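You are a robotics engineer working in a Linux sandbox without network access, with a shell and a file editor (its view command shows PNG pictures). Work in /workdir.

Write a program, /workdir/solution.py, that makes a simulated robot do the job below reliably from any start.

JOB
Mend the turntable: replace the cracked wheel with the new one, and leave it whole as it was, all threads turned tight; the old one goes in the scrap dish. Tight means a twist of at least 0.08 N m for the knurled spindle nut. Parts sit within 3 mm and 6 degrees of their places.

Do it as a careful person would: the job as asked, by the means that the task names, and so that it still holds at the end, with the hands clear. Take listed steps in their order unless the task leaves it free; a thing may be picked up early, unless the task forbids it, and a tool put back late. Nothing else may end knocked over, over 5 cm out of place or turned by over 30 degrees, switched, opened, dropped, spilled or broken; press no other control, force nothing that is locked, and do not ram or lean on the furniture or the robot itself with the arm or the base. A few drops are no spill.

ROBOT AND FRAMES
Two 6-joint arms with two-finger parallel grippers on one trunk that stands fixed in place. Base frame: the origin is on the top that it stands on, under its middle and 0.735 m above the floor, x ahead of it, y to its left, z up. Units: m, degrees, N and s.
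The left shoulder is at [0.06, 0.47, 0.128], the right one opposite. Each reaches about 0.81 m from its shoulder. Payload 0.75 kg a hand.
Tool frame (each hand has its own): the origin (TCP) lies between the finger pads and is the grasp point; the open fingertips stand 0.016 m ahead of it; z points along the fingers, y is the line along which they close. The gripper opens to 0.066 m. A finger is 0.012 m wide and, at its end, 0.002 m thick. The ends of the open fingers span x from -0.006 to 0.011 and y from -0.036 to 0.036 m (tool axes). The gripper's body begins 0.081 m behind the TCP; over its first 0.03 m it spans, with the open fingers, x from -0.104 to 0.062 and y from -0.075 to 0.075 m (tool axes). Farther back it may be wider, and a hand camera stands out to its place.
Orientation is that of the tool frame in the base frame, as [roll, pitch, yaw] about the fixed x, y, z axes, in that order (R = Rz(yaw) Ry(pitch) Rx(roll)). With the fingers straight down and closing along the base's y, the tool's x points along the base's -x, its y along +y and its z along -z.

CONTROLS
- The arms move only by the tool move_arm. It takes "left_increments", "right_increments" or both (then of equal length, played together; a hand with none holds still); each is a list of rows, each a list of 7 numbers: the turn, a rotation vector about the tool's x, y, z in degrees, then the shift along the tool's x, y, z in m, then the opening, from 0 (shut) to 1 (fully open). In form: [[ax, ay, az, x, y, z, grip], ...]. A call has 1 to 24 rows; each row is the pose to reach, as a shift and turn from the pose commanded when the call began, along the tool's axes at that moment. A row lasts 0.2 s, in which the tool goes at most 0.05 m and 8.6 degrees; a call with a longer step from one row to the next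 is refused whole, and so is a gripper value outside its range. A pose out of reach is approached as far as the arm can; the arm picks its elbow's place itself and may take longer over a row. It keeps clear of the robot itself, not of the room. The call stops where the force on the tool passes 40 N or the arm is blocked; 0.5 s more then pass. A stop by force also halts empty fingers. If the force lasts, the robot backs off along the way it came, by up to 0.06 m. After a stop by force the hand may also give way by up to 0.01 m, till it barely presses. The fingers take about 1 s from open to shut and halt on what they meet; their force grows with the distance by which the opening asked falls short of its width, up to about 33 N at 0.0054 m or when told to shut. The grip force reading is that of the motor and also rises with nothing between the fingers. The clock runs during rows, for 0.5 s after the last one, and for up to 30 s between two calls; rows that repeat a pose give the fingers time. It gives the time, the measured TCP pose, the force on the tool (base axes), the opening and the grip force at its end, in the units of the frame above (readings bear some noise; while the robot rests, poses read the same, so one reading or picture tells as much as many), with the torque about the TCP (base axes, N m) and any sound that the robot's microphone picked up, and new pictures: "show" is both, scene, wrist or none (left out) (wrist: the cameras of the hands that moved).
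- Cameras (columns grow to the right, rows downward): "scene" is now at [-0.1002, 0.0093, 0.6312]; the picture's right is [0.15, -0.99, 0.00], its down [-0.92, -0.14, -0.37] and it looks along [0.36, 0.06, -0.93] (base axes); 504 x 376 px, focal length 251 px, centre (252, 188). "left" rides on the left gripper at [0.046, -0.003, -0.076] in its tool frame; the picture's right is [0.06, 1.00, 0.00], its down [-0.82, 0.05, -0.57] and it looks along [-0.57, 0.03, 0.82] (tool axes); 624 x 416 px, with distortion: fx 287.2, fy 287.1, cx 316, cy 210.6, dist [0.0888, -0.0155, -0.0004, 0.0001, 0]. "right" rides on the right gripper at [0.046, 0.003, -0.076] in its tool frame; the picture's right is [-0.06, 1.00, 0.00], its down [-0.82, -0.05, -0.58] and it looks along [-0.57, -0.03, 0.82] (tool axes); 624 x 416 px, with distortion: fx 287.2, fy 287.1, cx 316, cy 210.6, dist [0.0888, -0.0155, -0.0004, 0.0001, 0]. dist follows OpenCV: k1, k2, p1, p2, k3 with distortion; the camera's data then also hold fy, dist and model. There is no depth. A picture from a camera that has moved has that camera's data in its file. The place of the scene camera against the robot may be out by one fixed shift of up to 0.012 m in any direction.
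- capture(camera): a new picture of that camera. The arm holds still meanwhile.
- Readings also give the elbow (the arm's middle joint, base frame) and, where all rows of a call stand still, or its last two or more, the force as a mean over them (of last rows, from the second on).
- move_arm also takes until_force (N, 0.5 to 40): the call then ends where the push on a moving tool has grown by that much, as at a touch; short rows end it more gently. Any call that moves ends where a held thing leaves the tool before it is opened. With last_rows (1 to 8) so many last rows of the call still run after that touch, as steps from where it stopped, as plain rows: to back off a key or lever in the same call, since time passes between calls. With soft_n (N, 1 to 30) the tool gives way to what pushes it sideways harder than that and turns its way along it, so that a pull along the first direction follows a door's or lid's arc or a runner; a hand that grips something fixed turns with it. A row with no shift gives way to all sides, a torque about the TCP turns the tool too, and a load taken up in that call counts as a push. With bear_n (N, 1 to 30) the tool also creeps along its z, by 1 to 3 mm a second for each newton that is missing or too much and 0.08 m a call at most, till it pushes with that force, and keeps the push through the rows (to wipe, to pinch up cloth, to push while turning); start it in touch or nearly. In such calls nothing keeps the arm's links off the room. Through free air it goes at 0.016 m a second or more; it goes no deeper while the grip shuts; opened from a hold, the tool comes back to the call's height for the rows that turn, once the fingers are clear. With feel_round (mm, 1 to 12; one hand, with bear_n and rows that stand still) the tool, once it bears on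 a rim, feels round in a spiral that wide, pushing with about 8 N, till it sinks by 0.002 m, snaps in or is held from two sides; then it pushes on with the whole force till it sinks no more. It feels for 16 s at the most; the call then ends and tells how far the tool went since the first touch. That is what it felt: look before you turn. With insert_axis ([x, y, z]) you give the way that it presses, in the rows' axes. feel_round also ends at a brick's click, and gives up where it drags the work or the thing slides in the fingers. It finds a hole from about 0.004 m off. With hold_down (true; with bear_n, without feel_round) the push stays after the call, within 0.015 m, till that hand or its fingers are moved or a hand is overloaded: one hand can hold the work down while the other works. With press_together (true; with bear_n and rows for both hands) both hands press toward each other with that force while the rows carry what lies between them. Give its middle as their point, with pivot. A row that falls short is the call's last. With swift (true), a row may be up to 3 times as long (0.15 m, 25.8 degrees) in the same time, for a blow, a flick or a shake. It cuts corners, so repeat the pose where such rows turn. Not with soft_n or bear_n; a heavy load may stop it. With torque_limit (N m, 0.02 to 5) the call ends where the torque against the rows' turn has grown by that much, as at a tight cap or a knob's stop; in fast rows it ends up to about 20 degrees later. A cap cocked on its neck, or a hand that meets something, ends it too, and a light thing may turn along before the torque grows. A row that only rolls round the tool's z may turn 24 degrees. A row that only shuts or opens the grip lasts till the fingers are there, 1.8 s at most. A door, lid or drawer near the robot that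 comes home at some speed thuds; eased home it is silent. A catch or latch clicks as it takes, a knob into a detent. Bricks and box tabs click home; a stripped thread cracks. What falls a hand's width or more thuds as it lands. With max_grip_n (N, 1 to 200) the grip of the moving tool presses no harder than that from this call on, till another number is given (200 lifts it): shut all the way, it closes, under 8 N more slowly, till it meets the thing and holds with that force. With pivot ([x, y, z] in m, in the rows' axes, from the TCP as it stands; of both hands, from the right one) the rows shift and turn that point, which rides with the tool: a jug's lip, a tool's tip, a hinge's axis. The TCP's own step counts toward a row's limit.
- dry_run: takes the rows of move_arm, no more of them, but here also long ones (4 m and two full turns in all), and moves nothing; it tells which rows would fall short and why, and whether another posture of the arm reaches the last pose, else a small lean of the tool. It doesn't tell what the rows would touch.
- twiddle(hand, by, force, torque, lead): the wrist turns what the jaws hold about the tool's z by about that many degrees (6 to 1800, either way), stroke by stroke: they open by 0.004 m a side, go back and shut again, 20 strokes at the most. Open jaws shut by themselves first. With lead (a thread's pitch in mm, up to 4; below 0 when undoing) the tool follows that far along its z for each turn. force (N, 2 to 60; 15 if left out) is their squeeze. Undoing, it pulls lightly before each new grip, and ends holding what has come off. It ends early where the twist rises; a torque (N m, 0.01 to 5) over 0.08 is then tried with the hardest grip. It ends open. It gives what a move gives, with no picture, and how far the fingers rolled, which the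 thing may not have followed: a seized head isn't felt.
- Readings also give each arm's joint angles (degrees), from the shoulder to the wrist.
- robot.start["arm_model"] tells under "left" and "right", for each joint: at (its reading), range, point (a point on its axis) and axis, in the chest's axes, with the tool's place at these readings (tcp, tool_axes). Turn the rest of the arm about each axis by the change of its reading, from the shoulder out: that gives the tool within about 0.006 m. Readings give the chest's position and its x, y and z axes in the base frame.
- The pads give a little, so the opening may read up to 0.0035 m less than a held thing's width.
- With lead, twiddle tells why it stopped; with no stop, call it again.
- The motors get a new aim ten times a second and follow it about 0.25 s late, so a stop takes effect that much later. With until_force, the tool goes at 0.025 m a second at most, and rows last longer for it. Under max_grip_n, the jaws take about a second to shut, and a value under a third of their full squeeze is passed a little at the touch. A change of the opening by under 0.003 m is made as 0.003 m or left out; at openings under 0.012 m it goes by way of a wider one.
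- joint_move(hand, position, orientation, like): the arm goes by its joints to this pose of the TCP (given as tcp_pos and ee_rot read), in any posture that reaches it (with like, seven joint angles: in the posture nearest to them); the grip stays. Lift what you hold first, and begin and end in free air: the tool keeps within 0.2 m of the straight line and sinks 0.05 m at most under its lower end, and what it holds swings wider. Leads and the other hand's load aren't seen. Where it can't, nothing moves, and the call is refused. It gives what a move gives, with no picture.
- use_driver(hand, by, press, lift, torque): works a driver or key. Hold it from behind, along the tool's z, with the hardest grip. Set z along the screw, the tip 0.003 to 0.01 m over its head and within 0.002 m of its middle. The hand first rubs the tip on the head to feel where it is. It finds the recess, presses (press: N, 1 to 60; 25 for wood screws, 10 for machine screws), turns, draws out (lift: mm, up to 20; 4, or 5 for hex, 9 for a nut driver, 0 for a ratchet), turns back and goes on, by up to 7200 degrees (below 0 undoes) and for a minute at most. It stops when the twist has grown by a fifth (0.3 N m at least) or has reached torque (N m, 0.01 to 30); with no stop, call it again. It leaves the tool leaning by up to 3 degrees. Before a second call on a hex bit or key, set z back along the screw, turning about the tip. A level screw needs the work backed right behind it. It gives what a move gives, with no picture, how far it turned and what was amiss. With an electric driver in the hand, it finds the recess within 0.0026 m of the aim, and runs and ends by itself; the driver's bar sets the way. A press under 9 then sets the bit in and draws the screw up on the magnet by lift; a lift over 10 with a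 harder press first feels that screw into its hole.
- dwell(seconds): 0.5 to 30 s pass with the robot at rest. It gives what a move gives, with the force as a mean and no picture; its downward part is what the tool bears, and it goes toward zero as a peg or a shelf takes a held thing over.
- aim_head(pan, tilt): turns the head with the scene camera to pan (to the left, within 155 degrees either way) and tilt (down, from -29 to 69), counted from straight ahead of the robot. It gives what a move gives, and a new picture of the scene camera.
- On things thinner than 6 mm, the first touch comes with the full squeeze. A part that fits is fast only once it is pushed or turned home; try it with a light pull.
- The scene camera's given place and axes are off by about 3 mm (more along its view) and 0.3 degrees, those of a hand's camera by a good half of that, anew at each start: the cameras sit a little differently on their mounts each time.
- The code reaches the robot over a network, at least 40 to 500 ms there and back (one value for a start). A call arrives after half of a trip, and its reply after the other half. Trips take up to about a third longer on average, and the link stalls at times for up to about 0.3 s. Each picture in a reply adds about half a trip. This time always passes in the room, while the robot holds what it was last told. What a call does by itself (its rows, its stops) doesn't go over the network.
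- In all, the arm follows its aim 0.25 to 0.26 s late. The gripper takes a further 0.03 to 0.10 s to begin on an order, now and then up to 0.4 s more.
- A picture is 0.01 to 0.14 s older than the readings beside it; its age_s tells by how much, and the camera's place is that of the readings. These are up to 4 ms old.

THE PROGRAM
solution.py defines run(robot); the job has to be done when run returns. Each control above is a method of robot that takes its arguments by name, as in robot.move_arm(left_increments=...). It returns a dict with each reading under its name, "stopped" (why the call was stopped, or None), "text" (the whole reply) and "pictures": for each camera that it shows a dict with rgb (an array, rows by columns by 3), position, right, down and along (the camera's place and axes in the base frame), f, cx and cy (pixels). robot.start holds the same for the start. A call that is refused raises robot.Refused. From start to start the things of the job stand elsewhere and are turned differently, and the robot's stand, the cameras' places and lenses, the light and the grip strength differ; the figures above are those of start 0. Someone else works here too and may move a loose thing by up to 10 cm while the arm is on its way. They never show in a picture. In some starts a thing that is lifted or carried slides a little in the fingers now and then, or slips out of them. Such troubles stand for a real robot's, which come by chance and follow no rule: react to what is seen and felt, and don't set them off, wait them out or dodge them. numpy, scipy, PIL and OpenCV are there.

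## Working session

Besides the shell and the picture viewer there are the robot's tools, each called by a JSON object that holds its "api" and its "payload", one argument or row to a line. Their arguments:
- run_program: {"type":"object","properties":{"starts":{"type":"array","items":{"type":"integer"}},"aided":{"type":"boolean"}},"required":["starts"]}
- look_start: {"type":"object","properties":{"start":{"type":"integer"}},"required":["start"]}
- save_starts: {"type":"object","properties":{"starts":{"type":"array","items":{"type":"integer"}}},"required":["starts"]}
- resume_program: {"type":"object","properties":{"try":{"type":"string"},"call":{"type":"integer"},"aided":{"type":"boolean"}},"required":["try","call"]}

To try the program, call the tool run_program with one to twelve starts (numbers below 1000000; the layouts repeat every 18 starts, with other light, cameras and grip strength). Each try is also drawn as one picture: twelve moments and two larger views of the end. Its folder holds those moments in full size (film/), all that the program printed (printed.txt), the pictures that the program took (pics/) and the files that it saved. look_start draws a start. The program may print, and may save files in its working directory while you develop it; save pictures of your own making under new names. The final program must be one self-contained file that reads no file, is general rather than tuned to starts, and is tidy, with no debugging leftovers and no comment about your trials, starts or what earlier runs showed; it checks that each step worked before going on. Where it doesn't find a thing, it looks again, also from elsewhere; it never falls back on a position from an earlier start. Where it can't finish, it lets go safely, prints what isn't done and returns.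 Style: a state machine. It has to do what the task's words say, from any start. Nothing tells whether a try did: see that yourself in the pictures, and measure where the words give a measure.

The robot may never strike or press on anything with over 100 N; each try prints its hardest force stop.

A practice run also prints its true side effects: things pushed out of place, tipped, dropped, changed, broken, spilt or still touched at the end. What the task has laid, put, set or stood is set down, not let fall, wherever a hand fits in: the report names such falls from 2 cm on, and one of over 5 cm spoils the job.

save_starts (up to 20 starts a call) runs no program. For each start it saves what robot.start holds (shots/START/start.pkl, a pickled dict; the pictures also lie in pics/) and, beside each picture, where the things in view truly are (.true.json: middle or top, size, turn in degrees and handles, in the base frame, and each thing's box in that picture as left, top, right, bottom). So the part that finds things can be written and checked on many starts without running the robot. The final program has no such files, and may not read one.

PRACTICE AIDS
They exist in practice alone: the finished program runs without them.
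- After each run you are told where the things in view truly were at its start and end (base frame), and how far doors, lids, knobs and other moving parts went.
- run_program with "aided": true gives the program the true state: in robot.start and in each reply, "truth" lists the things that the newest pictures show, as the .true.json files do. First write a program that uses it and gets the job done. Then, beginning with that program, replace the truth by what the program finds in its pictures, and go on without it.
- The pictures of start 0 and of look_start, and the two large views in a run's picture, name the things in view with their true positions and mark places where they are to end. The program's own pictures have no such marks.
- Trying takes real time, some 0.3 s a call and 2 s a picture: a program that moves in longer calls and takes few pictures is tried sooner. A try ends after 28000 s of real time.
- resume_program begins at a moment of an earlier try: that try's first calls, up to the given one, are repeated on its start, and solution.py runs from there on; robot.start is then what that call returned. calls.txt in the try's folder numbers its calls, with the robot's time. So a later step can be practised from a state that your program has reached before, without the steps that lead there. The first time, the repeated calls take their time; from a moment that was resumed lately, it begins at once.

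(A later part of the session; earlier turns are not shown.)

{"api": "resume_program", "payload": {
  "try": "027_start3",
  "call": 350,
  "aided": true
}}

```text
start 3: the program ran to its end; ended at 775 s after 168 calls; force stops 0; side effects: turntable nut is still touched; picture: runs/028_start3/film.png
truly, at the start (base frame, m): turntable middle [0.213, -0.07, 0.054], turned 81.0 degrees; new wheel middle [0.264, 0.187, 0.017], turned 88.0 degrees; platter middle [0.208, -0.104, 0.08], turned 81.0 degrees; record weight middle [0.208, -0.104, 0.117], turned 81.0 degrees; turntable scrap top [0.069, 0.175, 0.004], turned 96.0 degrees; spares tray middle [0.23, 0.223, 0.006], turned 88.0 degrees; scrap dish middle [0.069, 0.175, 0.011], turned 96.0 degrees
truly, at the end (base frame, m): turntable middle [0.211, -0.076, 0.054], turned 80.0 degrees; platter middle [0.205, -0.11, 0.08], turned 80.0 degrees; record weight middle [0.008, -0.282, 0.017], turned 80.0 degrees; knurled spindle nut middle [0.205, -0.11, 0.106], turned -102.0 degrees; cracked wheel middle [0.067, 0.173, 0.009], turned 80.0 degrees; turntable scrap top [0.069, 0.175, 0.004], turned 96.0 degrees; spares tray middle [0.23, 0.223, 0.006], turned 88.0 degrees; scrap dish middle [0.069, 0.175, 0.011], turned 96.0 degrees; turntable leaflet middle [-0.19, -0.105, 0.133], turned 96.0 degrees
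13]}]
  #421 v5 r 0.47 [-0.  -0.  -1.   0.3 -0.5  0. ] deck [ 203.8 -113.2]
     rise 2.53 0.66
STROKE #421 150 20 None - turned 150.0 Tz0 0.03 [0.06 0.07 0.09 0.05] F [ 3.3  4.  -0.4] w 20.7 grasp 33.4 true yaw 117.0 [0.205, -0.11, 0.107]
  #431 v6 r 0.63 [-0.1  0.   0.1  0.  -0.   0. ] deck [ 204.1 -113.1]
     rise 0.79 0.59
STROKE #431 300 20 None - turned 299.8 Tz0 -0.01 [0.2  0.14 0.09 0.11] F [2.1 2.1 6.1] w 20.6 grasp 33.0 true yaw -102.0 [0.205, -0.11, 0.106]
stash 431
  #443 v7 r 0.64 [-0.1 -0.4 -0.1 -0.3  0.1  0. ] deck [ 204.2 -112.7]
     rise 0.21 0.65
STROKE #443 40 4 None - turned 39.1 Tz0 -0.04 [0.37 0.42 0.37 0.33] F [3.7 2.6 2.1] w 20.6 grasp 32.8 true yaw -102.0 [0.205, -0.11, 0.106]
  #452 v8 r 0.63 [ 0.1 -0.1 -0.1 -0.  -0.  -0. ] deck [ 204.1 -112.5]
     rise 0.20 0.78
STROKE #452 40 4 None - turned 38.6 Tz0 -0.02 [0.42 0.44 0.38 0.35] F [-1.4 -5.5  0.7] w 20.6 grasp 33.0 true yaw -102.0 [0.205, -0.11, 0.106]
  #465 v9 r 0.67 [-0.   0.1  0.3  0.  -0.   0. ] deck [ 204.2 -112.8]
     rise 0.28 0.61
STROKE #465 40 4 None - turned 38.8 Tz0 0.01 [0.31 0.36 0.34 0.34] F [ 6.  10.3  5.2] w 20.7 grasp 32.3 true yaw -102.0 [0.205, -0.11, 0.106]
#477 725s stopped in row 4 (right hand): the torque grew by the amount asked; the commanded pose is  r p [ 204.46 -112.53  118.55] yaw 84.3 z [0.07 0.01] w 20.7 F [-1.1 -1.4 -0.7] Tz -0.14
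  #481 v10 r 0.96 [-0.  -0.1  0.  -0.3 -0.1  0. ] deck [ 204.3 -112.9]
     rise 0.02 0.64
STROKE #481 30 2 0.03 stop turned 0.7 Tz0 0.09 [-0.14 -0.15 -0.16 -0.12] F [-1.2 -1.7  0.8] w 20.7 grasp 32.6 true yaw -102.0 [0.205, -0.11, 0.106]
  #489 v11 r 0.77 [ 0.   0.1 -0.3  0.2 -0.  -0. ] deck [ 204.2 -113. ]
     rise 0.41 0.78
STROKE #489 30 2 0.05 - turned 28.2 Tz0 -0.13 [0.34 0.26 0.31 0.27] F [ 2.8  3.9 -0.6] w 20.6 grasp 33.2 true yaw -102.0 [0.205, -0.11, 0.106]
  #507 v12 r 0.69 [-0.1 -0.1 -0.   0.   0.1  0. ] deck [ 204.3 -112.7]
     rise 0.13 0.80
STROKE #507 30 2 0.07 - turned 29.1 Tz0 -0.01 [0.31 0.34 0.3  0.32] F [2.  1.4 0. ] w 20.6 grasp 32.7 true yaw -102.0 [0.205, -0.11, 0.106]
#514 772s stopped in row 4 (right hand): the torque grew by the amount asked; the commanded pose is  r p [ 204.38 -111.48  118.89] yaw 83.4 z [0.14 0.14] w 20.7 F [-1.4 -1.7 -0.3] Tz -0.13
  #518 v13 r 0.94 [ 0.1 -0.   0.4 -0.1 -0.1  0. ] deck [ 204.2 -112.8]
     rise 0.46 0.76
STROKE #518 30 2 0.09 stop turned 1.5 Tz0 -0.01 [-0.13 -0.19 -0.2  -0.18] F [-1.7 -2.5 -0.6] w 20.7 grasp 32.8 true yaw -102.0 [0.205, -0.11, 0.106]
```

```bash
cd /workdir && grep "STROKE\|name\|stash\|SOUND" runs/028_start3/printed.txt | cut -c1-260
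```

```text
STROKE #359 300 20 0.02 - turned 300.3 Tz0 0.0 [0.13 0.11 0.07 0.09] F [ 0.1 -0.6  4.3] w 20.2 grasp 32.8 true yaw 26.0 [0.205, -0.11, 0.111]
STROKE #367 300 20 0.04 - turned 300.4 Tz0 0.0 [0.05 0.09 0.06 0.1 ] F [2.3 0.8 9.6] w 20.4 grasp 32.8 true yaw 86.0 [0.205, -0.11, 0.11]
STROKE #380 300 20 0.06 - turned 300.0 Tz0 0.09 [0.09 0.12 0.14 0.12] F [-0.9 -2.6  7.4] w 20.2 grasp 32.5 true yaw 147.0 [0.205, -0.11, 0.109]
STROKE #395 300 5 0.02 - turned 299.8 Tz0 -0.02 [0.11 0.1  0.06 0.05] F [-4.3 -8.8  2.7] w 20.2 grasp 32.7 true yaw -153.0 [0.205, -0.11, 0.108]
STROKE #410 300 5 0.04 - turned 300.0 Tz0 -0.01 [0.08 0.15 0.15 0.14] F [ 3.9  4.9 10.8] w 20.4 grasp 33.0 true yaw -93.0 [0.205, -0.11, 0.107]
[{'name': 'knurled spindle nut', 'centre': [0.205, -0.11, 0.107], 'size': [0.022, 0.022, 0.012], 'yaw': -93.0, 'tilt': 0, 'foot_top_z': [0.101, 0.113]}]
STROKE #421 150 20 None - turned 150.0 Tz0 0.03 [0.06 0.07 0.09 0.05] F [ 3.3  4.  -0.4] w 20.7 grasp 33.4 true yaw 117.0 [0.205, -0.11, 0.107]
STROKE #431 300 20 None - turned 299.8 Tz0 -0.01 [0.2  0.14 0.09 0.11] F [2.1 2.1 6.1] w 20.6 grasp 33.0 true yaw -102.0 [0.205, -0.11, 0.106]
stash 431
STROKE #443 40 4 None - turned 39.1 Tz0 -0.04 [0.37 0.42 0.37 0.33] F [3.7 2.6 2.1] w 20.6 grasp 32.8 true yaw -102.0 [0.205, -0.11, 0.106]
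STROKE #452 40 4 None - turned 38.6 Tz0 -0.02 [0.42 0.44 0.38 0.35] F [-1.4 -5.5  0.7] w 20.6 grasp 33.0 true yaw -102.0 [0.205, -0.11, 0.106]
STROKE #465 40 4 None - turned 38.8 Tz0 0.01 [0.31 0.36 0.34 0.34] F [ 6.  10.3  5.2] w 20.7 grasp 32.3 true yaw -102.0 [0.205, -0.11, 0.106]
STROKE #481 30 2 0.03 stop turned 0.7 Tz0 0.09 [-0.14 -0.15 -0.16 -0.12] F [-1.2 -1.7  0.8] w 20.7 grasp 32.6 true yaw -102.0 [0.205, -0.11, 0.106]
STROKE #489 30 2 0.05 - turned 28.2 Tz0 -0.13 [0.34 0.26 0.31 0.27] F [ 2.8  3.9 -0.6] w 20.6 grasp 33.2 true yaw -102.0 [0.205, -0.11, 0.106]
STROKE #507 30 2 0.07 - turned 29.1 Tz0 -0.01 [0.31 0.34 0.3  0.32] F [2.  1.4 0. ] w 20.6 grasp 32.7 true yaw -102.0 [0.205, -0.11, 0.106]
STROKE #518 30 2 0.09 stop turned 1.5 Tz0 -0.01 [-0.13 -0.19 -0.2  -0.18] F [-1.7 -2.5 -0.6] w 20.7 grasp 32.8 true yaw -102.0 [0.205, -0.11, 0.106]
```

```bash
cd /workdir && ls && wc -l src/*.py && cat src/a_core.py src/c_arm.py
```

```text
__pycache__
ba0.pkl
build.py
devlib.py
dv.py
e1.py
e2.py
e3.py
e4.py
e5.py
e6.py
e7.py
e8.py
e9.py
fit0.py
kin.py
lib0.py
mont.py
mount.pkl
pics
runs
shots
solution.py
src
src_old1
start0
t1.py
t10.py
t11.py
t12.py
t13.py
t14.py
t2.py
t3.py
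t4.py
t5.py
t6.py
t7.py
t8.py
t9.py
tracing.py
v
vis0.py
  101 src/a_core.py
  256 src/b_vision.py
  203 src/c_arm.py
   57 src/d_parts.py
  156 src/e_job.py
  263 src/f_handling.py
  180 src/g_states.py
 1216 total
import cv2
import numpy as np
from scipy.linalg import block_diag
from scipy.spatial.transform import Rotation

# ---------------------------------------------------------------- poses

DOWN = np.diag([-1.0, 1.0, -1.0])


def turn(vector):
    """Rotation matrix of a rotation vector."""
    return cv2.Rodrigues(np.radians(np.asarray(vector, float)))[0]


def turn_vector(matrix):
    return Rotation.from_matrix(matrix).as_rotvec(degrees=True)


def frame(position, axes=np.eye(3)):
    pose = np.eye(4)
    pose[:3, :3], pose[:3, 3] = axes, position
    return pose


def upright(position, yaw=0.0):
    return frame(position, turn([0, 0, yaw]))


def pointing_down(position, yaw, lean=0.0):
    """Tool pose with the fingers down; with lean they point that much further along the camera's view."""
    return frame(position, turn([0, 0, yaw]) @ turn([0, -lean, 0]) @ DOWN)


def nudge(pose, change):
    """The pose shifted by change[:3] and turned about its own origin by change[3:], both in base axes."""
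    return frame(pose[:3, 3] + change[:3], turn(change[3:]) @ pose[:3, :3])


def shifted(pose, x=0.0, y=0.0, z=0.0):
    return frame(pose[:3, 3] + [x, y, z], pose[:3, :3])


def gap(start, end):
    """The nudge that takes start to end."""
    return np.r_[end[:3, 3] - start[:3, 3], turn_vector(end[:3, :3] @ start[:3, :3].T)]


def carry(pose, points):
    return np.asarray(points, float) @ pose[:3, :3].T + pose[:3, 3]


def yaw_of(pose):
    return np.degrees(np.arctan2(-pose[0, 1], pose[1, 1]))


def length(vector):
    return float(np.linalg.norm(vector))


invert = np.linalg.inv

# ---------------------------------------------------------------- kinematics

LINKS = np.array([[0, 0, 0], [0, 0, 0], [59.55, 0, 300], [0, 0, 200], [0, 0, 100], [0, 0, 104.7]])
JOINT_LOW = np.array([-175, -104, 24, -175, -105, -175])
JOINT_HIGH = np.array([175, 70, 178, 175, 126, 175])


def forward(side, joints):
    """Tool pose and Jacobian (per degree) of the left (side 1) or right (side -1) arm."""
    point, axes = np.array([60.0, 470.0 * side, 128.0]), np.eye(3)
    points, hinges = [], []
    for link, hinge, angle in zip(LINKS, np.array([[0, 0, -side], [0, 1, 0]])[[0, 1, 1, 0, 1, 0]], joints):
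        point = point + axes @ link
        points.append(point)
        hinges.append(axes @ hinge)
        axes = axes @ turn(hinge * angle)
    tcp = point + 95 * axes[:, 2]
    hinges = np.array(hinges)
    return frame(tcp, axes), np.vstack([np.radians(np.cross(hinges, tcp - points)).T, hinges.T])


def within_range(joints):
    return bool(((joints > JOINT_LOW) & (joints < JOINT_HIGH)).all())


def inverse(side, pose, joints):
    """The joint angles near the given ones that bring the tool to the pose, or as near as it gets."""
    joints = np.array(joints, float)
    weight = np.array([1, 1, 1, 3, 3, 3.0])
    for _ in range(60):
        now, jacobian = forward(side, joints)
        jacobian = jacobian * weight[:, None]
        step = np.linalg.solve(jacobian.T @ jacobian + 1e-3 * np.eye(6), jacobian.T @ (weight * gap(now, pose)))
        size = np.abs(step).max()
        joints += step * min(1, 20 / (size + 1e-9))
        if size < 1e-3:
            break
    return joints

# ---------------------------------------------------------------- moving

FULL_OPENING = 66.0


class Trouble(Exception):
    """A step did not work out."""


class Arm:
    """One arm, steered by the best estimate of where its tool truly is.

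    Its joints stick: each trails its aim by one angle when it moves up and by another when it moves down.
    These lags are learnt on the way and added to the aims."""

    def __init__(self, robot, name):
        self.robot, self.name, self.side = robot, name, 1 if name == "left" else -1
        self.offsets = np.zeros(6)
        self.local = np.zeros(6)
        self.trim = np.zeros(6)
        self.opening = FULL_OPENING
        self.snapped = False
        self.read(robot.start)
        self.aim = self.joints.copy()
        self.load = None
        self.mount, self.mount_share = None, -1.0
        self.learn_mount(robot.start["pictures"][name])

    def read(self, reply):
        axes = Rotation.from_euler("xyz", reply[self.name + "_ee_rot"], degrees=True).as_matrix()
        self.reading = frame(1000 * np.array(reply[self.name + "_tcp_pos"]), axes)
        self.joints = inverse(self.side, self.reading, np.delete(reply[self.name + "_joint angles"], 2))
        self.width = 1000 * reply[self.name + "_grip_width"]
        self.force = np.array(reply[self.name + "_ft_force"])
        self.torque = np.array(reply[self.name + "_torque"])
        self.snapped = self.snapped or "snap" in reply.get("text", "")

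    @property
    def pose(self):
        return nudge(forward(self.side, self.joints + self.offsets)[0], self.local)

    def joints_for(self, pose, near):
        return inverse(self.side, nudge(pose, -self.local), near + self.offsets) - self.offsets

    def posture(self, pose):
        """Rough joint angles of the working posture (elbow up, fingers down) at a pose."""
        bearing = np.degrees(np.arctan2(470 - self.side * pose[1, 3], pose[0, 3] - 60))
        return np.array([bearing, 0, 80, 0, 100, (bearing + self.side * yaw_of(pose) + 180) % 360 - 180])

    def reaches(self, pose):
        joints = self.joints_for(pose, self.posture(pose))
        miss = gap(forward(self.side, joints + self.offsets)[0], pose)
        return within_range(joints) and joints[2] > 36 and length(miss) < 8

    def learn_mount(self, picture):
        mount, share = fit_mount(picture, self.reading, self.width)
        if share > self.mount_share:
            self.mount, self.mount_share = mount, share

    def view(self):
        picture = self.robot.capture(camera=self.name)["pictures"][self.name]
        if self.mount_share < 0.9 and self.width > FULL_OPENING - 1:
            self.learn_mount(picture)
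        return View(picture, self.pose, self.mount, self.width, self.load and (self.load.shape, self.load.held))

    def swing(self, pose):
        """Go to a pose by the joints, which also tells exactly what the arm is aiming at."""
        aim = self.joints_for(pose, self.posture(pose))
        goal = forward(self.side, aim)[0]
        self.read(self.robot.joint_move(
            hand=self.name, position=(goal[:3, 3] / 1000).tolist(), like=np.insert(aim, 2, 0).tolist(),
            orientation=Rotation.from_matrix(goal[:3, :3]).as_euler("xyz", degrees=True).tolist()))
        self.aim, self.trim = aim, np.zeros(6)

    def play(self, aims, **options):
        """Run through joint aims; return why the robot stopped early, if it did."""
        for first in range(0, len(aims), 24):
            part = aims[first:first + 24]
            origin = invert(forward(self.side, self.aim)[0])
            steps = [origin @ forward(self.side, aim)[0] for aim in part]
            rows = [[*turn_vector(step[:3, :3]), *step[:3, 3] / 1000, self.opening / FULL_OPENING] for step in steps]
            reply = self.robot.move_arm(**{self.name + "_increments": np.round(rows, 6).tolist()}, **options)
            self.read(reply)
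            self.aim = part[-1]
            if reply["stopped"]:
                self.aim, self.trim = self.joints.copy(), np.zeros(6)
                return reply["stopped"]
        return None

    def lag(self, joints, ways):
        """How far the joints trail their aims after moving up (1) or down (-1); 0 is the middle of the slack."""
        x, y = forward(self.side, joints)[0][:2, 3]
        reach = np.hypot(x - 60, y - 470 * self.side) / 500 - 0.75
        middle = np.array([0, 1.05 + 1.5 * reach, 0.38, 0, 0, 0])
        slack = np.array([0.16, 1.0 + 0.9 * reach, 0.51, 0.1, 0.28, 0.22])
        return middle + self.trim - ways * slack

    def aims_along(self, path):
        """Aims for a path of joint angles, and the way each joint last moves on it."""
        aims, before, ways = [], self.joints, np.zeros(6)
        for joints in path:
            moving = np.abs(joints - before) > 0.04
            ways = np.where(moving, np.sign(joints - before), ways)
            before = np.where(moving, joints, before)
            aims.append(joints - self.lag(joints, ways))
        return aims, ways

    def learn_lag(self, ways, travel):
        lag = self.joints - self.aim
        slack = self.lag(self.joints, np.ones(6)), self.lag(self.joints, -np.ones(6))
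        surprise = lag - np.where(ways * travel > 0.05, self.lag(self.joints, ways), lag.clip(*slack))
        self.trim += surprise * np.clip(np.abs(surprise), 0.2, 0.7)

    def move(self, *goals, step=25.0, free=True):
        """Go straight through the poses, easing in and out.  Not free: the tool may meet something."""
        poses, path = [self.pose, *goals], [self.joints]
        for start, end in zip(poses, poses[1:]):
            change = gap(start, end)
            count = int(np.ceil(1.4 * max(length(change[:3]) / step, length(change[3:]) / 6.5, 0.1)))
            for share in np.arange(1, count + 1) / count:
                eased = share - 0.4 * np.sin(2 * np.pi * share) / (2 * np.pi)
                path.append(self.joints_for(nudge(start, eased * change), path[-1]))
        if not all(within_range(joints) for joints in path[1:]):
            raise Trouble(f"the way is out of the {self.name} arm's reach")
        aims, ways = self.aims_along(path[1:])
        stopped = self.play(aims)
        if stopped:
            raise Trouble(f"the {self.name} arm was stopped: {stopped}")
        if free:
            if length(gap(self.pose, goals[-1])[:3]) > 15:
                raise Trouble(f"the {self.name} arm fell short")
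            self.learn_lag(ways, self.joints - path[0])

    def settle(self, goal, within, height=1.0):
        """Go to the pose and correct until the readings agree with it."""
        far = 0
        for _ in range(10):
            miss = gap(self.pose, goal)
            if length(miss[:2]) < within and abs(miss[2]) < height and length(miss[3:]) < 0.8:
                return
            far = far + 1 if length(miss[:3]) > 3.5 else 0
            if far > 3:
                raise Trouble(f"something is in the way of the {self.name} hand")
            self.move(goal)

    def grip(self, opening):
        """Set the fingers while the joints rest in the middle of their slack."""
        self.opening = min(opening, FULL_OPENING)
        self.play([self.joints - self.lag(self.joints, 0)])

    def roll(self, angle, rise=0.0, step=20.0, **options):
        """Turn the wrist clockwise as seen from above, while the tool rises; return why it stopped early."""
        count = int(np.ceil(abs(angle) / step))
        change = self.joints_for(shifted(self.pose, z=rise), self.joints) - self.joints
        change[5] -= self.side * angle
        first = self.joints - self.lag(self.joints, np.sign(change) * (np.abs(change) > 0.04))
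        return self.play([first + change * k / count for k in range(count + 1)], **options)


class Survey:
    """Joint offsets of both arms and the turntable's place, refined with every picture (a Kalman filter)."""

    LOCAL = spread(0.8, 0.8, 0.8, 0.25, 0.25, 0.25)

    def __init__(self, arms):
        self.slots = {arm.name: slice(6 * k, 6 * k + 6) for k, arm in enumerate(arms)}
        self.arms, self.calibrated = arms, set()
        self.deck = None
        self.doubt = spread(*[2.0] * 12, *[1e-3] * 6)

    def place_deck(self, pose, sigma, yaw_sigma):
        self.deck = pose
        self.doubt = block_diag(self.doubt[:12, :12], spread(sigma, sigma, 0.05, 0.01, 0.01, yaw_sigma))

    def deck_touched(self):
        self.doubt[12:, 12:] += spread(1, 1, 0, 0, 0, 0.5)

    def fit(self, arm, view, shape, moved=None):
        """Fit the turntable in a hand's picture, perhaps far from where it was thought to be; None if that fails."""
        doubt, start, reaches = self.doubt.copy(), None, (8, 4, 2)
        seen = np.zeros((12, 18))
        seen[:6, self.slots[arm.name]] = forward(arm.side, arm.joints + arm.offsets)[1]
        seen[6:, 12:] = np.eye(6)
        if moved is not None:
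            start, reaches = np.r_[np.zeros(6), moved], (24, 16, 10, 5, 2)
            if arm.name in self.calibrated:
                doubt[12:, 12:] += spread(50, 50, 0, 0, 0, 10)
        prior = seen @ doubt @ seen.T + block_diag(self.LOCAL, FIXED)
        change, covariance, share = view.fit(shape, self.deck, prior, reaches, start)
        self.last = (share, change)
        if share < 0.6:
            return None
        gain = doubt @ seen.T @ invert(prior)
        step = gain @ change
        self.doubt = doubt - gain @ (prior - covariance) @ gain.T + spread(*[0.03] * 12, *[0] * 6)
        for each in self.arms:
            each.offsets = each.offsets + step[self.slots[each.name]]
        self.deck = nudge(self.deck, step[12:])
        self.calibrated.add(arm.name)
        view.tool = nudge(view.tool, change[:6])
        arm.local = gap(forward(arm.side, arm.joints + arm.offsets)[0], view.tool)
        return share
```

```bash
cd /workdir && cat src/b_vision.py src/d_parts.py
```

```text
# ---------------------------------------------------------------- seeing

# What changes across an edge.  The tints are blurred, so they serve to tell things apart, not to measure.
LIGHT, ANY, YELLOW, RED = range(4)


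class Shape:
    """The edges of a thing in its own frame, and the upright cylinders that may hide them."""

    def __init__(self):
        self.points, self.along, self.rising, self.facing = np.zeros((4, 0, 3))
        self.channel = np.zeros(0, int)
        self.solids = []

    def add(self, points, along, rising, channel, facing=0.0):
        self.points = np.vstack([self.points, points])
        self.along = np.vstack([self.along, np.broadcast_to(along, points.shape)])
        self.rising = np.vstack([self.rising, np.broadcast_to(rising, points.shape)])
        self.facing = np.vstack([self.facing, np.broadcast_to(facing, points.shape)])
        self.channel = np.r_[self.channel, np.broadcast_to(channel, len(points))]
        return self

    def ring(self, radius, z, inward, channel=LIGHT, count=40, centre=(0, 0), half=0):
        """A level circle, across which the channel rises inward (1) or outward (-1).

        With half, only its side near the eye (1) or far from it (-1) counts."""
        angle = np.linspace(0, 2 * np.pi, count, endpoint=False)
        out = np.c_[np.cos(angle), np.sin(angle), 0 * angle]
        return self.add([*centre, z] + radius * out, np.cross([0, 0, 1], out), -inward * out, channel, half * out)

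    def barrel(self, radius, bottom, top, inward, channel=LIGHT, count=40, centre=(0, 0)):
        """The outline of an upright cylinder."""
        self.ring(radius, top, inward, channel, count, centre, half=-1)
        self.ring(radius, bottom, inward, channel, count, centre, half=1)
        return self.solid(radius - 1.5, bottom, top, centre)

    def line(self, start, end, rising, channel=LIGHT, count=30):
        start, span = np.array(start, float), np.subtract(end, start)
        share = (np.arange(count)[:, None] + 0.5) / count
        return self.add(start + share * span, span / length(span), np.array(rising, float), channel)

    def rectangle(self, x0, x1, y0, y1, z, inward, channel=LIGHT, count=30):
        for x, sign in ((x0, inward), (x1, -inward)):
            self.line([x, y0, z], [x, y1, z], [sign, 0, 0], channel, count)
        for y, sign in ((y0, inward), (y1, -inward)):
            self.line([x0, y, z], [x1, y, z], [0, sign, 0], channel, count)
        return self

    def solid(self, radius, bottom, top, centre=(0, 0)):
        self.solids.append((*centre, radius, bottom, top))
        return self

    def join(self, other, at=(0, 0, 0)):
        x, y, z = at
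        self.solids += [(a + x, b + y, r, low + z, high + z) for a, b, r, low, high in other.solids]
        return self.add(other.points + at, other.along, other.rising, other.channel, other.facing)

    def seen_from(self, eye):
        return (((eye - self.points) * self.facing).sum(1) >= 0) & ~self.covers(self.points, eye, margin=1)

    def covers(self, points, eye, margin=0.0):
        """Which of the points (in this shape's frame) its solids hide from the eye."""
        hidden = np.zeros(len(points), bool)
        ray = eye - points
        for x, y, radius, bottom, top in self.solids:
            ends = np.clip((np.array([[bottom], [top - 0.6]]) - points[:, 2]) / (ray[:, 2] + 1e-9), 0, 1)
            first, last = ends.min(0), ends.max(0)
            offset = points[:, :2] - [x, y]
            share = np.clip(-(offset * ray[:, :2]).sum(1) / ((ray[:, :2] ** 2).sum(1) + 1e-9), first, last)
            miss = np.linalg.norm(offset + share[:, None] * ray[:, :2], axis=1)
            hidden |= (miss < radius + margin) & (last > first)
        return hidden


# Corners of a finger in the tool frame, with y counted from its gripping face.
FINGER = np.array([[8.2, 0.14, 15.84], [-1.7, -0.19, 14.96], [-22.1, 5.56, -40], [14.8, 17.96, -20]])


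def finger_shape(opening):
    shape = Shape()
    for side in (-1, 1):
        a, b, c, d = (FINGER + [0, opening / 2, 0]) * [1, side, 1]
        shape.line(a + 0.15 * (b - a), a + 0.85 * (b - a), [0, -side, 0], count=8)
        shape.line(b + 0.05 * (c - b), c, [0, -side, 0], count=25)
        shape.line(a + 0.05 * (d - a), a + 0.8 * (d - a), [1, 0, 1], count=20)
    return shape


def hand_outline(opening):
    """Points on the outside of the fingers and the gripper's body, in the tool frame."""
    fingers = [(x, opening / 2 + y, z) for z, y, back, front in ((15, 3, -2, 8), (-2, 10, -9, 12), (-20, 18, -15, 15),
                                                                 (-40, 22, -22, 19)) for x in (back, front)]
    body = [(x, y, -81) for x in (-104, -20, 62) for y in (0, 40, 75)]
    return np.array([(x, side * y, z) for x, y, z in fingers + body for side in (-1, 1)])


def behind_fingers(points, opening, eye, margin=0.025):
    """Which of the points the fingers hide from the eye (all in the tool frame)."""
    def slopes(p):
        return np.c_[eye[0] - p[:, 0], p[:, 1] - eye[1]] / np.maximum(p[:, 2] - eye[2], 0.1)[:, None]

    down, across = slopes(points).T
    hidden = np.zeros(len(points), bool)
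    for side in (-1, 1):
        a, b, c, d = (FINGER + [0, opening / 2, 0]) * [1, side, 1]
        edge = slopes(np.array([a, b, c, c + 0.4 * (c - b), d])) * [1, side]
        hidden |= ((side * across > np.interp(down, edge[:4, 0], edge[:4, 1]) - margin)
                   & (down > np.interp(side * across, edge[[0, 4], 1], edge[[0, 4], 0]) - margin))
    return hidden


def camera_pose(picture):
    axes = np.array([picture["right"], picture["down"], picture["along"]]).T
    return frame(1000 * np.array(picture["position"]), Rotation.from_matrix(axes).as_matrix())


class View:
    """A picture with the pose of what carries its camera (tool) and the camera's mount on that."""

    def __init__(self, picture, tool, mount=np.eye(4), opening=None, load=None):
        self.picture, self.tool, self.mount, self.opening, self.load = picture, tool, mount, opening, load
        rgb = picture["rgb"].astype(np.float32)
        red, green, blue = np.moveaxis(rgb, 2, 0)
        self.size = np.array(rgb.shape[1::-1])
        tints = [np.maximum(tint, 0) / (rgb.max(2) + 20) + 0.1
                 for tint in (np.minimum(red, 1.25 * green) - blue, red - 1.6 * green)]
        self.colours, self.tints = rgb + 10, np.dstack(tints)

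    def project(self, points, thing, tool=None):
        """Pixels of points given in the frame of a thing."""
        seen = carry(invert((self.tool if tool is None else tool) @ self.mount) @ thing, points)
        flat = seen[..., :2] / np.maximum(seen[..., 2:], 1.0)
        spread = np.minimum((flat ** 2).sum(-1, keepdims=True), 2.5)
        k1, k2 = self.picture.get("dist", (0, 0))[:2]
        focal = [self.picture["f"], self.picture.get("fy", self.picture["f"])]
        return flat * (1 + k1 * spread + k2 * spread ** 2) * focal + [self.picture["cx"], self.picture["cy"]]

    def shows(self, points, thing, tool=None):
        """Which of the points lie in the picture, clear of the fingers and of what they hold."""
        tool = self.tool if tool is None else tool
        pixels = self.project(points, thing, tool)
        clear = ((pixels > 3) & (pixels < self.size - 4)).all(1)
        in_tool, eye = carry(invert(tool) @ thing, points), self.mount[:3, 3]
        if self.opening is not None:
            clear &= ~behind_fingers(in_tool, self.opening, eye)
        if self.load is not None:
            shape, held = self.load
            clear &= ~shape.covers(carry(invert(held), in_tool), carry(invert(held), eye), margin=3)
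        return clear

    def eye(self, thing, tool=None):
        return (invert(thing) @ (self.tool if tool is None else tool) @ self.mount)[:3, 3]

    def sample(self, pixels, channel):
        """Three values at each of the pixels (points, any, 2): the colour, or the point's own channel."""
        colours, tints = (cv2.remap(image, pixels.astype(np.float32), None, cv2.INTER_LINEAR,
                                    borderMode=cv2.BORDER_REPLICATE) for image in (self.colours, self.tints))
        return np.choose(channel[:, None, None], [colours[..., 1:2], colours, tints[..., :1], tints[..., 1:]])

    @staticmethod
    def rise(change, channel):
        return np.where(channel[:, None] == ANY, np.sqrt((change ** 2).mean(2)), change[..., 0])

    def scan(self, shape, thing, radius, step, shifts=None):
        """Slide the shape about, on its level or by the given shifts; return the best pose and its score (up to 1)."""
        shifts = disc(radius, step) if shifts is None else shifts
        keep = shape.seen_from(self.eye(thing))
        points = carry(thing, shape.points[keep])[:, None] + shifts
        across = (step * shape.rising[keep] @ thing[:3, :3].T)[:, None]
        high, low = (self.sample(self.project(points + side, np.eye(4)), shape.channel[keep])
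                     for side in (across, -across))
        votes = np.tanh(5 * self.rise((high - low) / (high + low), shape.channel[keep]))
        shown = self.shows(points.reshape(-1, 3), np.eye(4)).reshape(votes.shape)
        scores = (votes * shown).sum(0) / np.maximum(shown.sum(0), 0.6 * len(votes))
        best = scores.argmax()
        return shifted(thing, *shifts[best]), float(scores[best])

    def edges(self, shape, thing, tool, reach):
        """Seek each visible edge point within reach pixels across its edge."""
        keep = np.flatnonzero(self.shows(shape.points, thing, tool) & shape.seen_from(self.eye(thing, tool))
                              & (shape.channel <= ANY))
        if not len(keep):
            return keep, np.zeros((0, 2)), np.zeros((0, 2)), 0
        points, channel = shape.points[keep], shape.channel[keep]
        pixels = self.project(points, thing, tool)
        along = self.project(points + 0.1 * shape.along[keep], thing, tool) - pixels
        along /= np.linalg.norm(along, axis=1, keepdims=True) + 1e-12
        normal = along[:, ::-1] * [1, -1]
        rising = self.project(points + 0.1 * shape.rising[keep], thing, tool) - pixels
        normal *= np.sign((rising * normal).sum(1, keepdims=True))
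        steps = np.arange(-reach - 1.5, reach + 1.6, 0.5)
        line = pixels[:, None] + steps[:, None] * normal[:, None]
        values = sum(self.sample(line + k * along[:, None], channel) for k in (-1, 0, 1)) / 3
        high, low, steps = values[:, 4:], values[:, :-4], steps[2:-2]
        slope, contrast = self.rise(high - low, channel), self.rise((high - low) / (high + low), channel)
        peak = np.zeros(slope.shape, bool)
        peak[:, 1:-1] = (slope[:, 1:-1] >= slope[:, :-2]) & (slope[:, 1:-1] > slope[:, 2:])
        best = np.where(peak, contrast * np.exp(-0.6 * (steps / reach) ** 2), 0).argmax(1).clip(1, len(steps) - 2)
        row = np.arange(len(best))
        before, top, after = slope[row, best - 1], slope[row, best], slope[row, best + 1]
        offset = steps[best] + 0.25 * (before - after) / np.minimum(before - 2 * top + after, -1e-6)
        found = peak[row, best] & (contrast[row, best] > 0.06)
        return keep[found], (pixels + offset[:, None] * normal)[found], normal[found], len(keep)

    def fit(self, shape, thing, prior, reaches, start=None):
        """Nudges of the tool and the thing (12 numbers) that lay the shape on its edges in the picture.

        Returns them, their covariance and the share of the visible edge points that agree."""
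        change = np.zeros(12) if start is None else np.array(start, float)
        belief = invert(prior)
        known, share = belief, 0.0

        def poses(x):
            return nudge(thing, x[6:]), nudge(self.tool, x[:6])

        for reach in reaches:
            found, pixels, normal, visible = self.edges(shape, *poses(change), reach)
            points = shape.points[found]
            if len(points) < 8:
                return change, prior, 0.0

            def misses(x):
                return ((self.project(points, *poses(x)) - pixels) * normal).sum(1)

            miss = misses(change)
            jacobian = np.array([misses(change + 0.01 * unit) - miss for unit in np.eye(12)]).T / 0.01
            step = np.zeros(12)
            for width in (0.5, 0.3, 0.2, 0.15, 0.15):
                weight = 4 / (1 + ((miss + jacobian @ step) / max(width * reach, 0.4)) ** 2) ** 2
                known = belief + jacobian.T @ (weight[:, None] * jacobian)
                step = -np.linalg.solve(known, jacobian.T @ (weight * miss) + belief @ change)
            change = change + step
            share = (np.abs(misses(change)) < 0.7).sum() / max(visible, 0.2 * len(shape.points))
        return change, invert(known), share


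def disc(radius, step):
    """Level shifts on a grid that fills a circle."""
    grid = np.arange(-(radius // step), radius // step + 1) * step
    return np.array([[x, y, 0] for x in grid for y in grid if np.hypot(x, y) <= radius], float)


def spread(*sigmas):
    return np.diag(np.square(sigmas, dtype=float))


FIXED = spread(*[1e-3] * 6)


def fit_mount(picture, tool, opening):
    """The camera's true place on its hand, from where the fingers show in its picture."""
    mount = invert(tool) @ camera_pose(picture)
    prior = block_diag(spread(1.7, 1.7, 1.7, 0.18, 0.18, 0.18), FIXED)
    change, _, share = View(picture, mount).fit(finger_shape(opening), np.eye(4), prior, (22, 14, 8, 4, 2))
    return nudge(mount, change[:6]), share

# ---------------------------------------------------------------- the things

PLATE = 52.0
PIN = (37.2, -46.8)
MOTOR = (10.55, -46.8)
RELAY = (76, 7, PLATE)
HUB = 100.4
MAT = 27.4
TIP = 15.8
ROOM = 18.0
PITCH = 1.0
THREAD = 6.0
STROKE = 300.0
TWIST = 0.12


class Part:
    """A round part.  Its frame lies in the middle of its foot, and its seat is given in the turntable's frame.

    It is pinched at the given height, where it is width wide; entry is how far above its seat it meets its pin."""

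    def __init__(self, name, radius, height, width, pinch, seat, entry, shape):
        self.name, self.radius, self.height, self.width, self.pinch = name, radius, height, width, pinch
        self.seat, self.entry, self.shape = np.array(seat, float), entry, shape
        self.seated, self.lost = True, False
        self.pose = self.held = None


def plate_shape(count=50):
    """The turntable's frame lies on the table under the spindle, with x toward the tone arm."""
    return Shape().rectangle(-99, 169, -99, 99, PLATE, 1, count=count)


def drive_shape():
    return (Shape().barrel(10.9, PLATE, 53.6, -1, centre=MOTOR).solid(3, 54, 69, MOTOR)
            .barrel(13, PLATE, 76.2, -1, ANY).solid(4, 76, 106))


def wheel(name, brass):
    shape = Shape().barrel(22.1, 0, 9, 1, ANY, 60).ring(14.1, 9, 1, ANY).ring(14.1, 9, 1 if brass else -1, YELLOW)
    return Part(name, 22, 9, 43.5, 2.0, (*PIN, 59.1), 17, shape)


def make_parts():
    weight = (Shape().ring(26, 16.5, 1, ANY, 60).ring(14.7, 33.2, 1, ANY, 16)
              .solid(24, 0, 16).solid(13.5, 16, 33))
    nut = (Shape().ring(10.9, 12, 1, ANY).ring(10.9, 0, 1, ANY, 30, half=1).ring(10.9, 12, 1, YELLOW, 30)
           .ring(3.2, 12, -1, count=20).solid(9.4, 0, 12))
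    platter = (Shape().ring(84, MAT, -1, count=100).ring(19, 40, 1)
               .solid(88, 0, 26).solid(17.5, 26, 40))
    clip = Shape().barrel(8.1, 0, 10, 1, ANY, 30).barrel(8.1, 0, 10, 1, YELLOW, 30)
    return (Part("record weight", 26, 34, 29.5, 19.5, (0, 0, HUB), 12, weight),
            Part("spindle nut", 11, 12, 21, 2.5, (0, 0, HUB), THREAD, nut),
            Part("platter", 88, 40, 37, 29.5, (0, 0, 60.4), 26, platter),
            Part("axle clip", 8, 10, 15.5, 2.0, (*PIN, 68.3), 7.7, clip),
            wheel("cracked wheel", False), wheel("new wheel", True))
```

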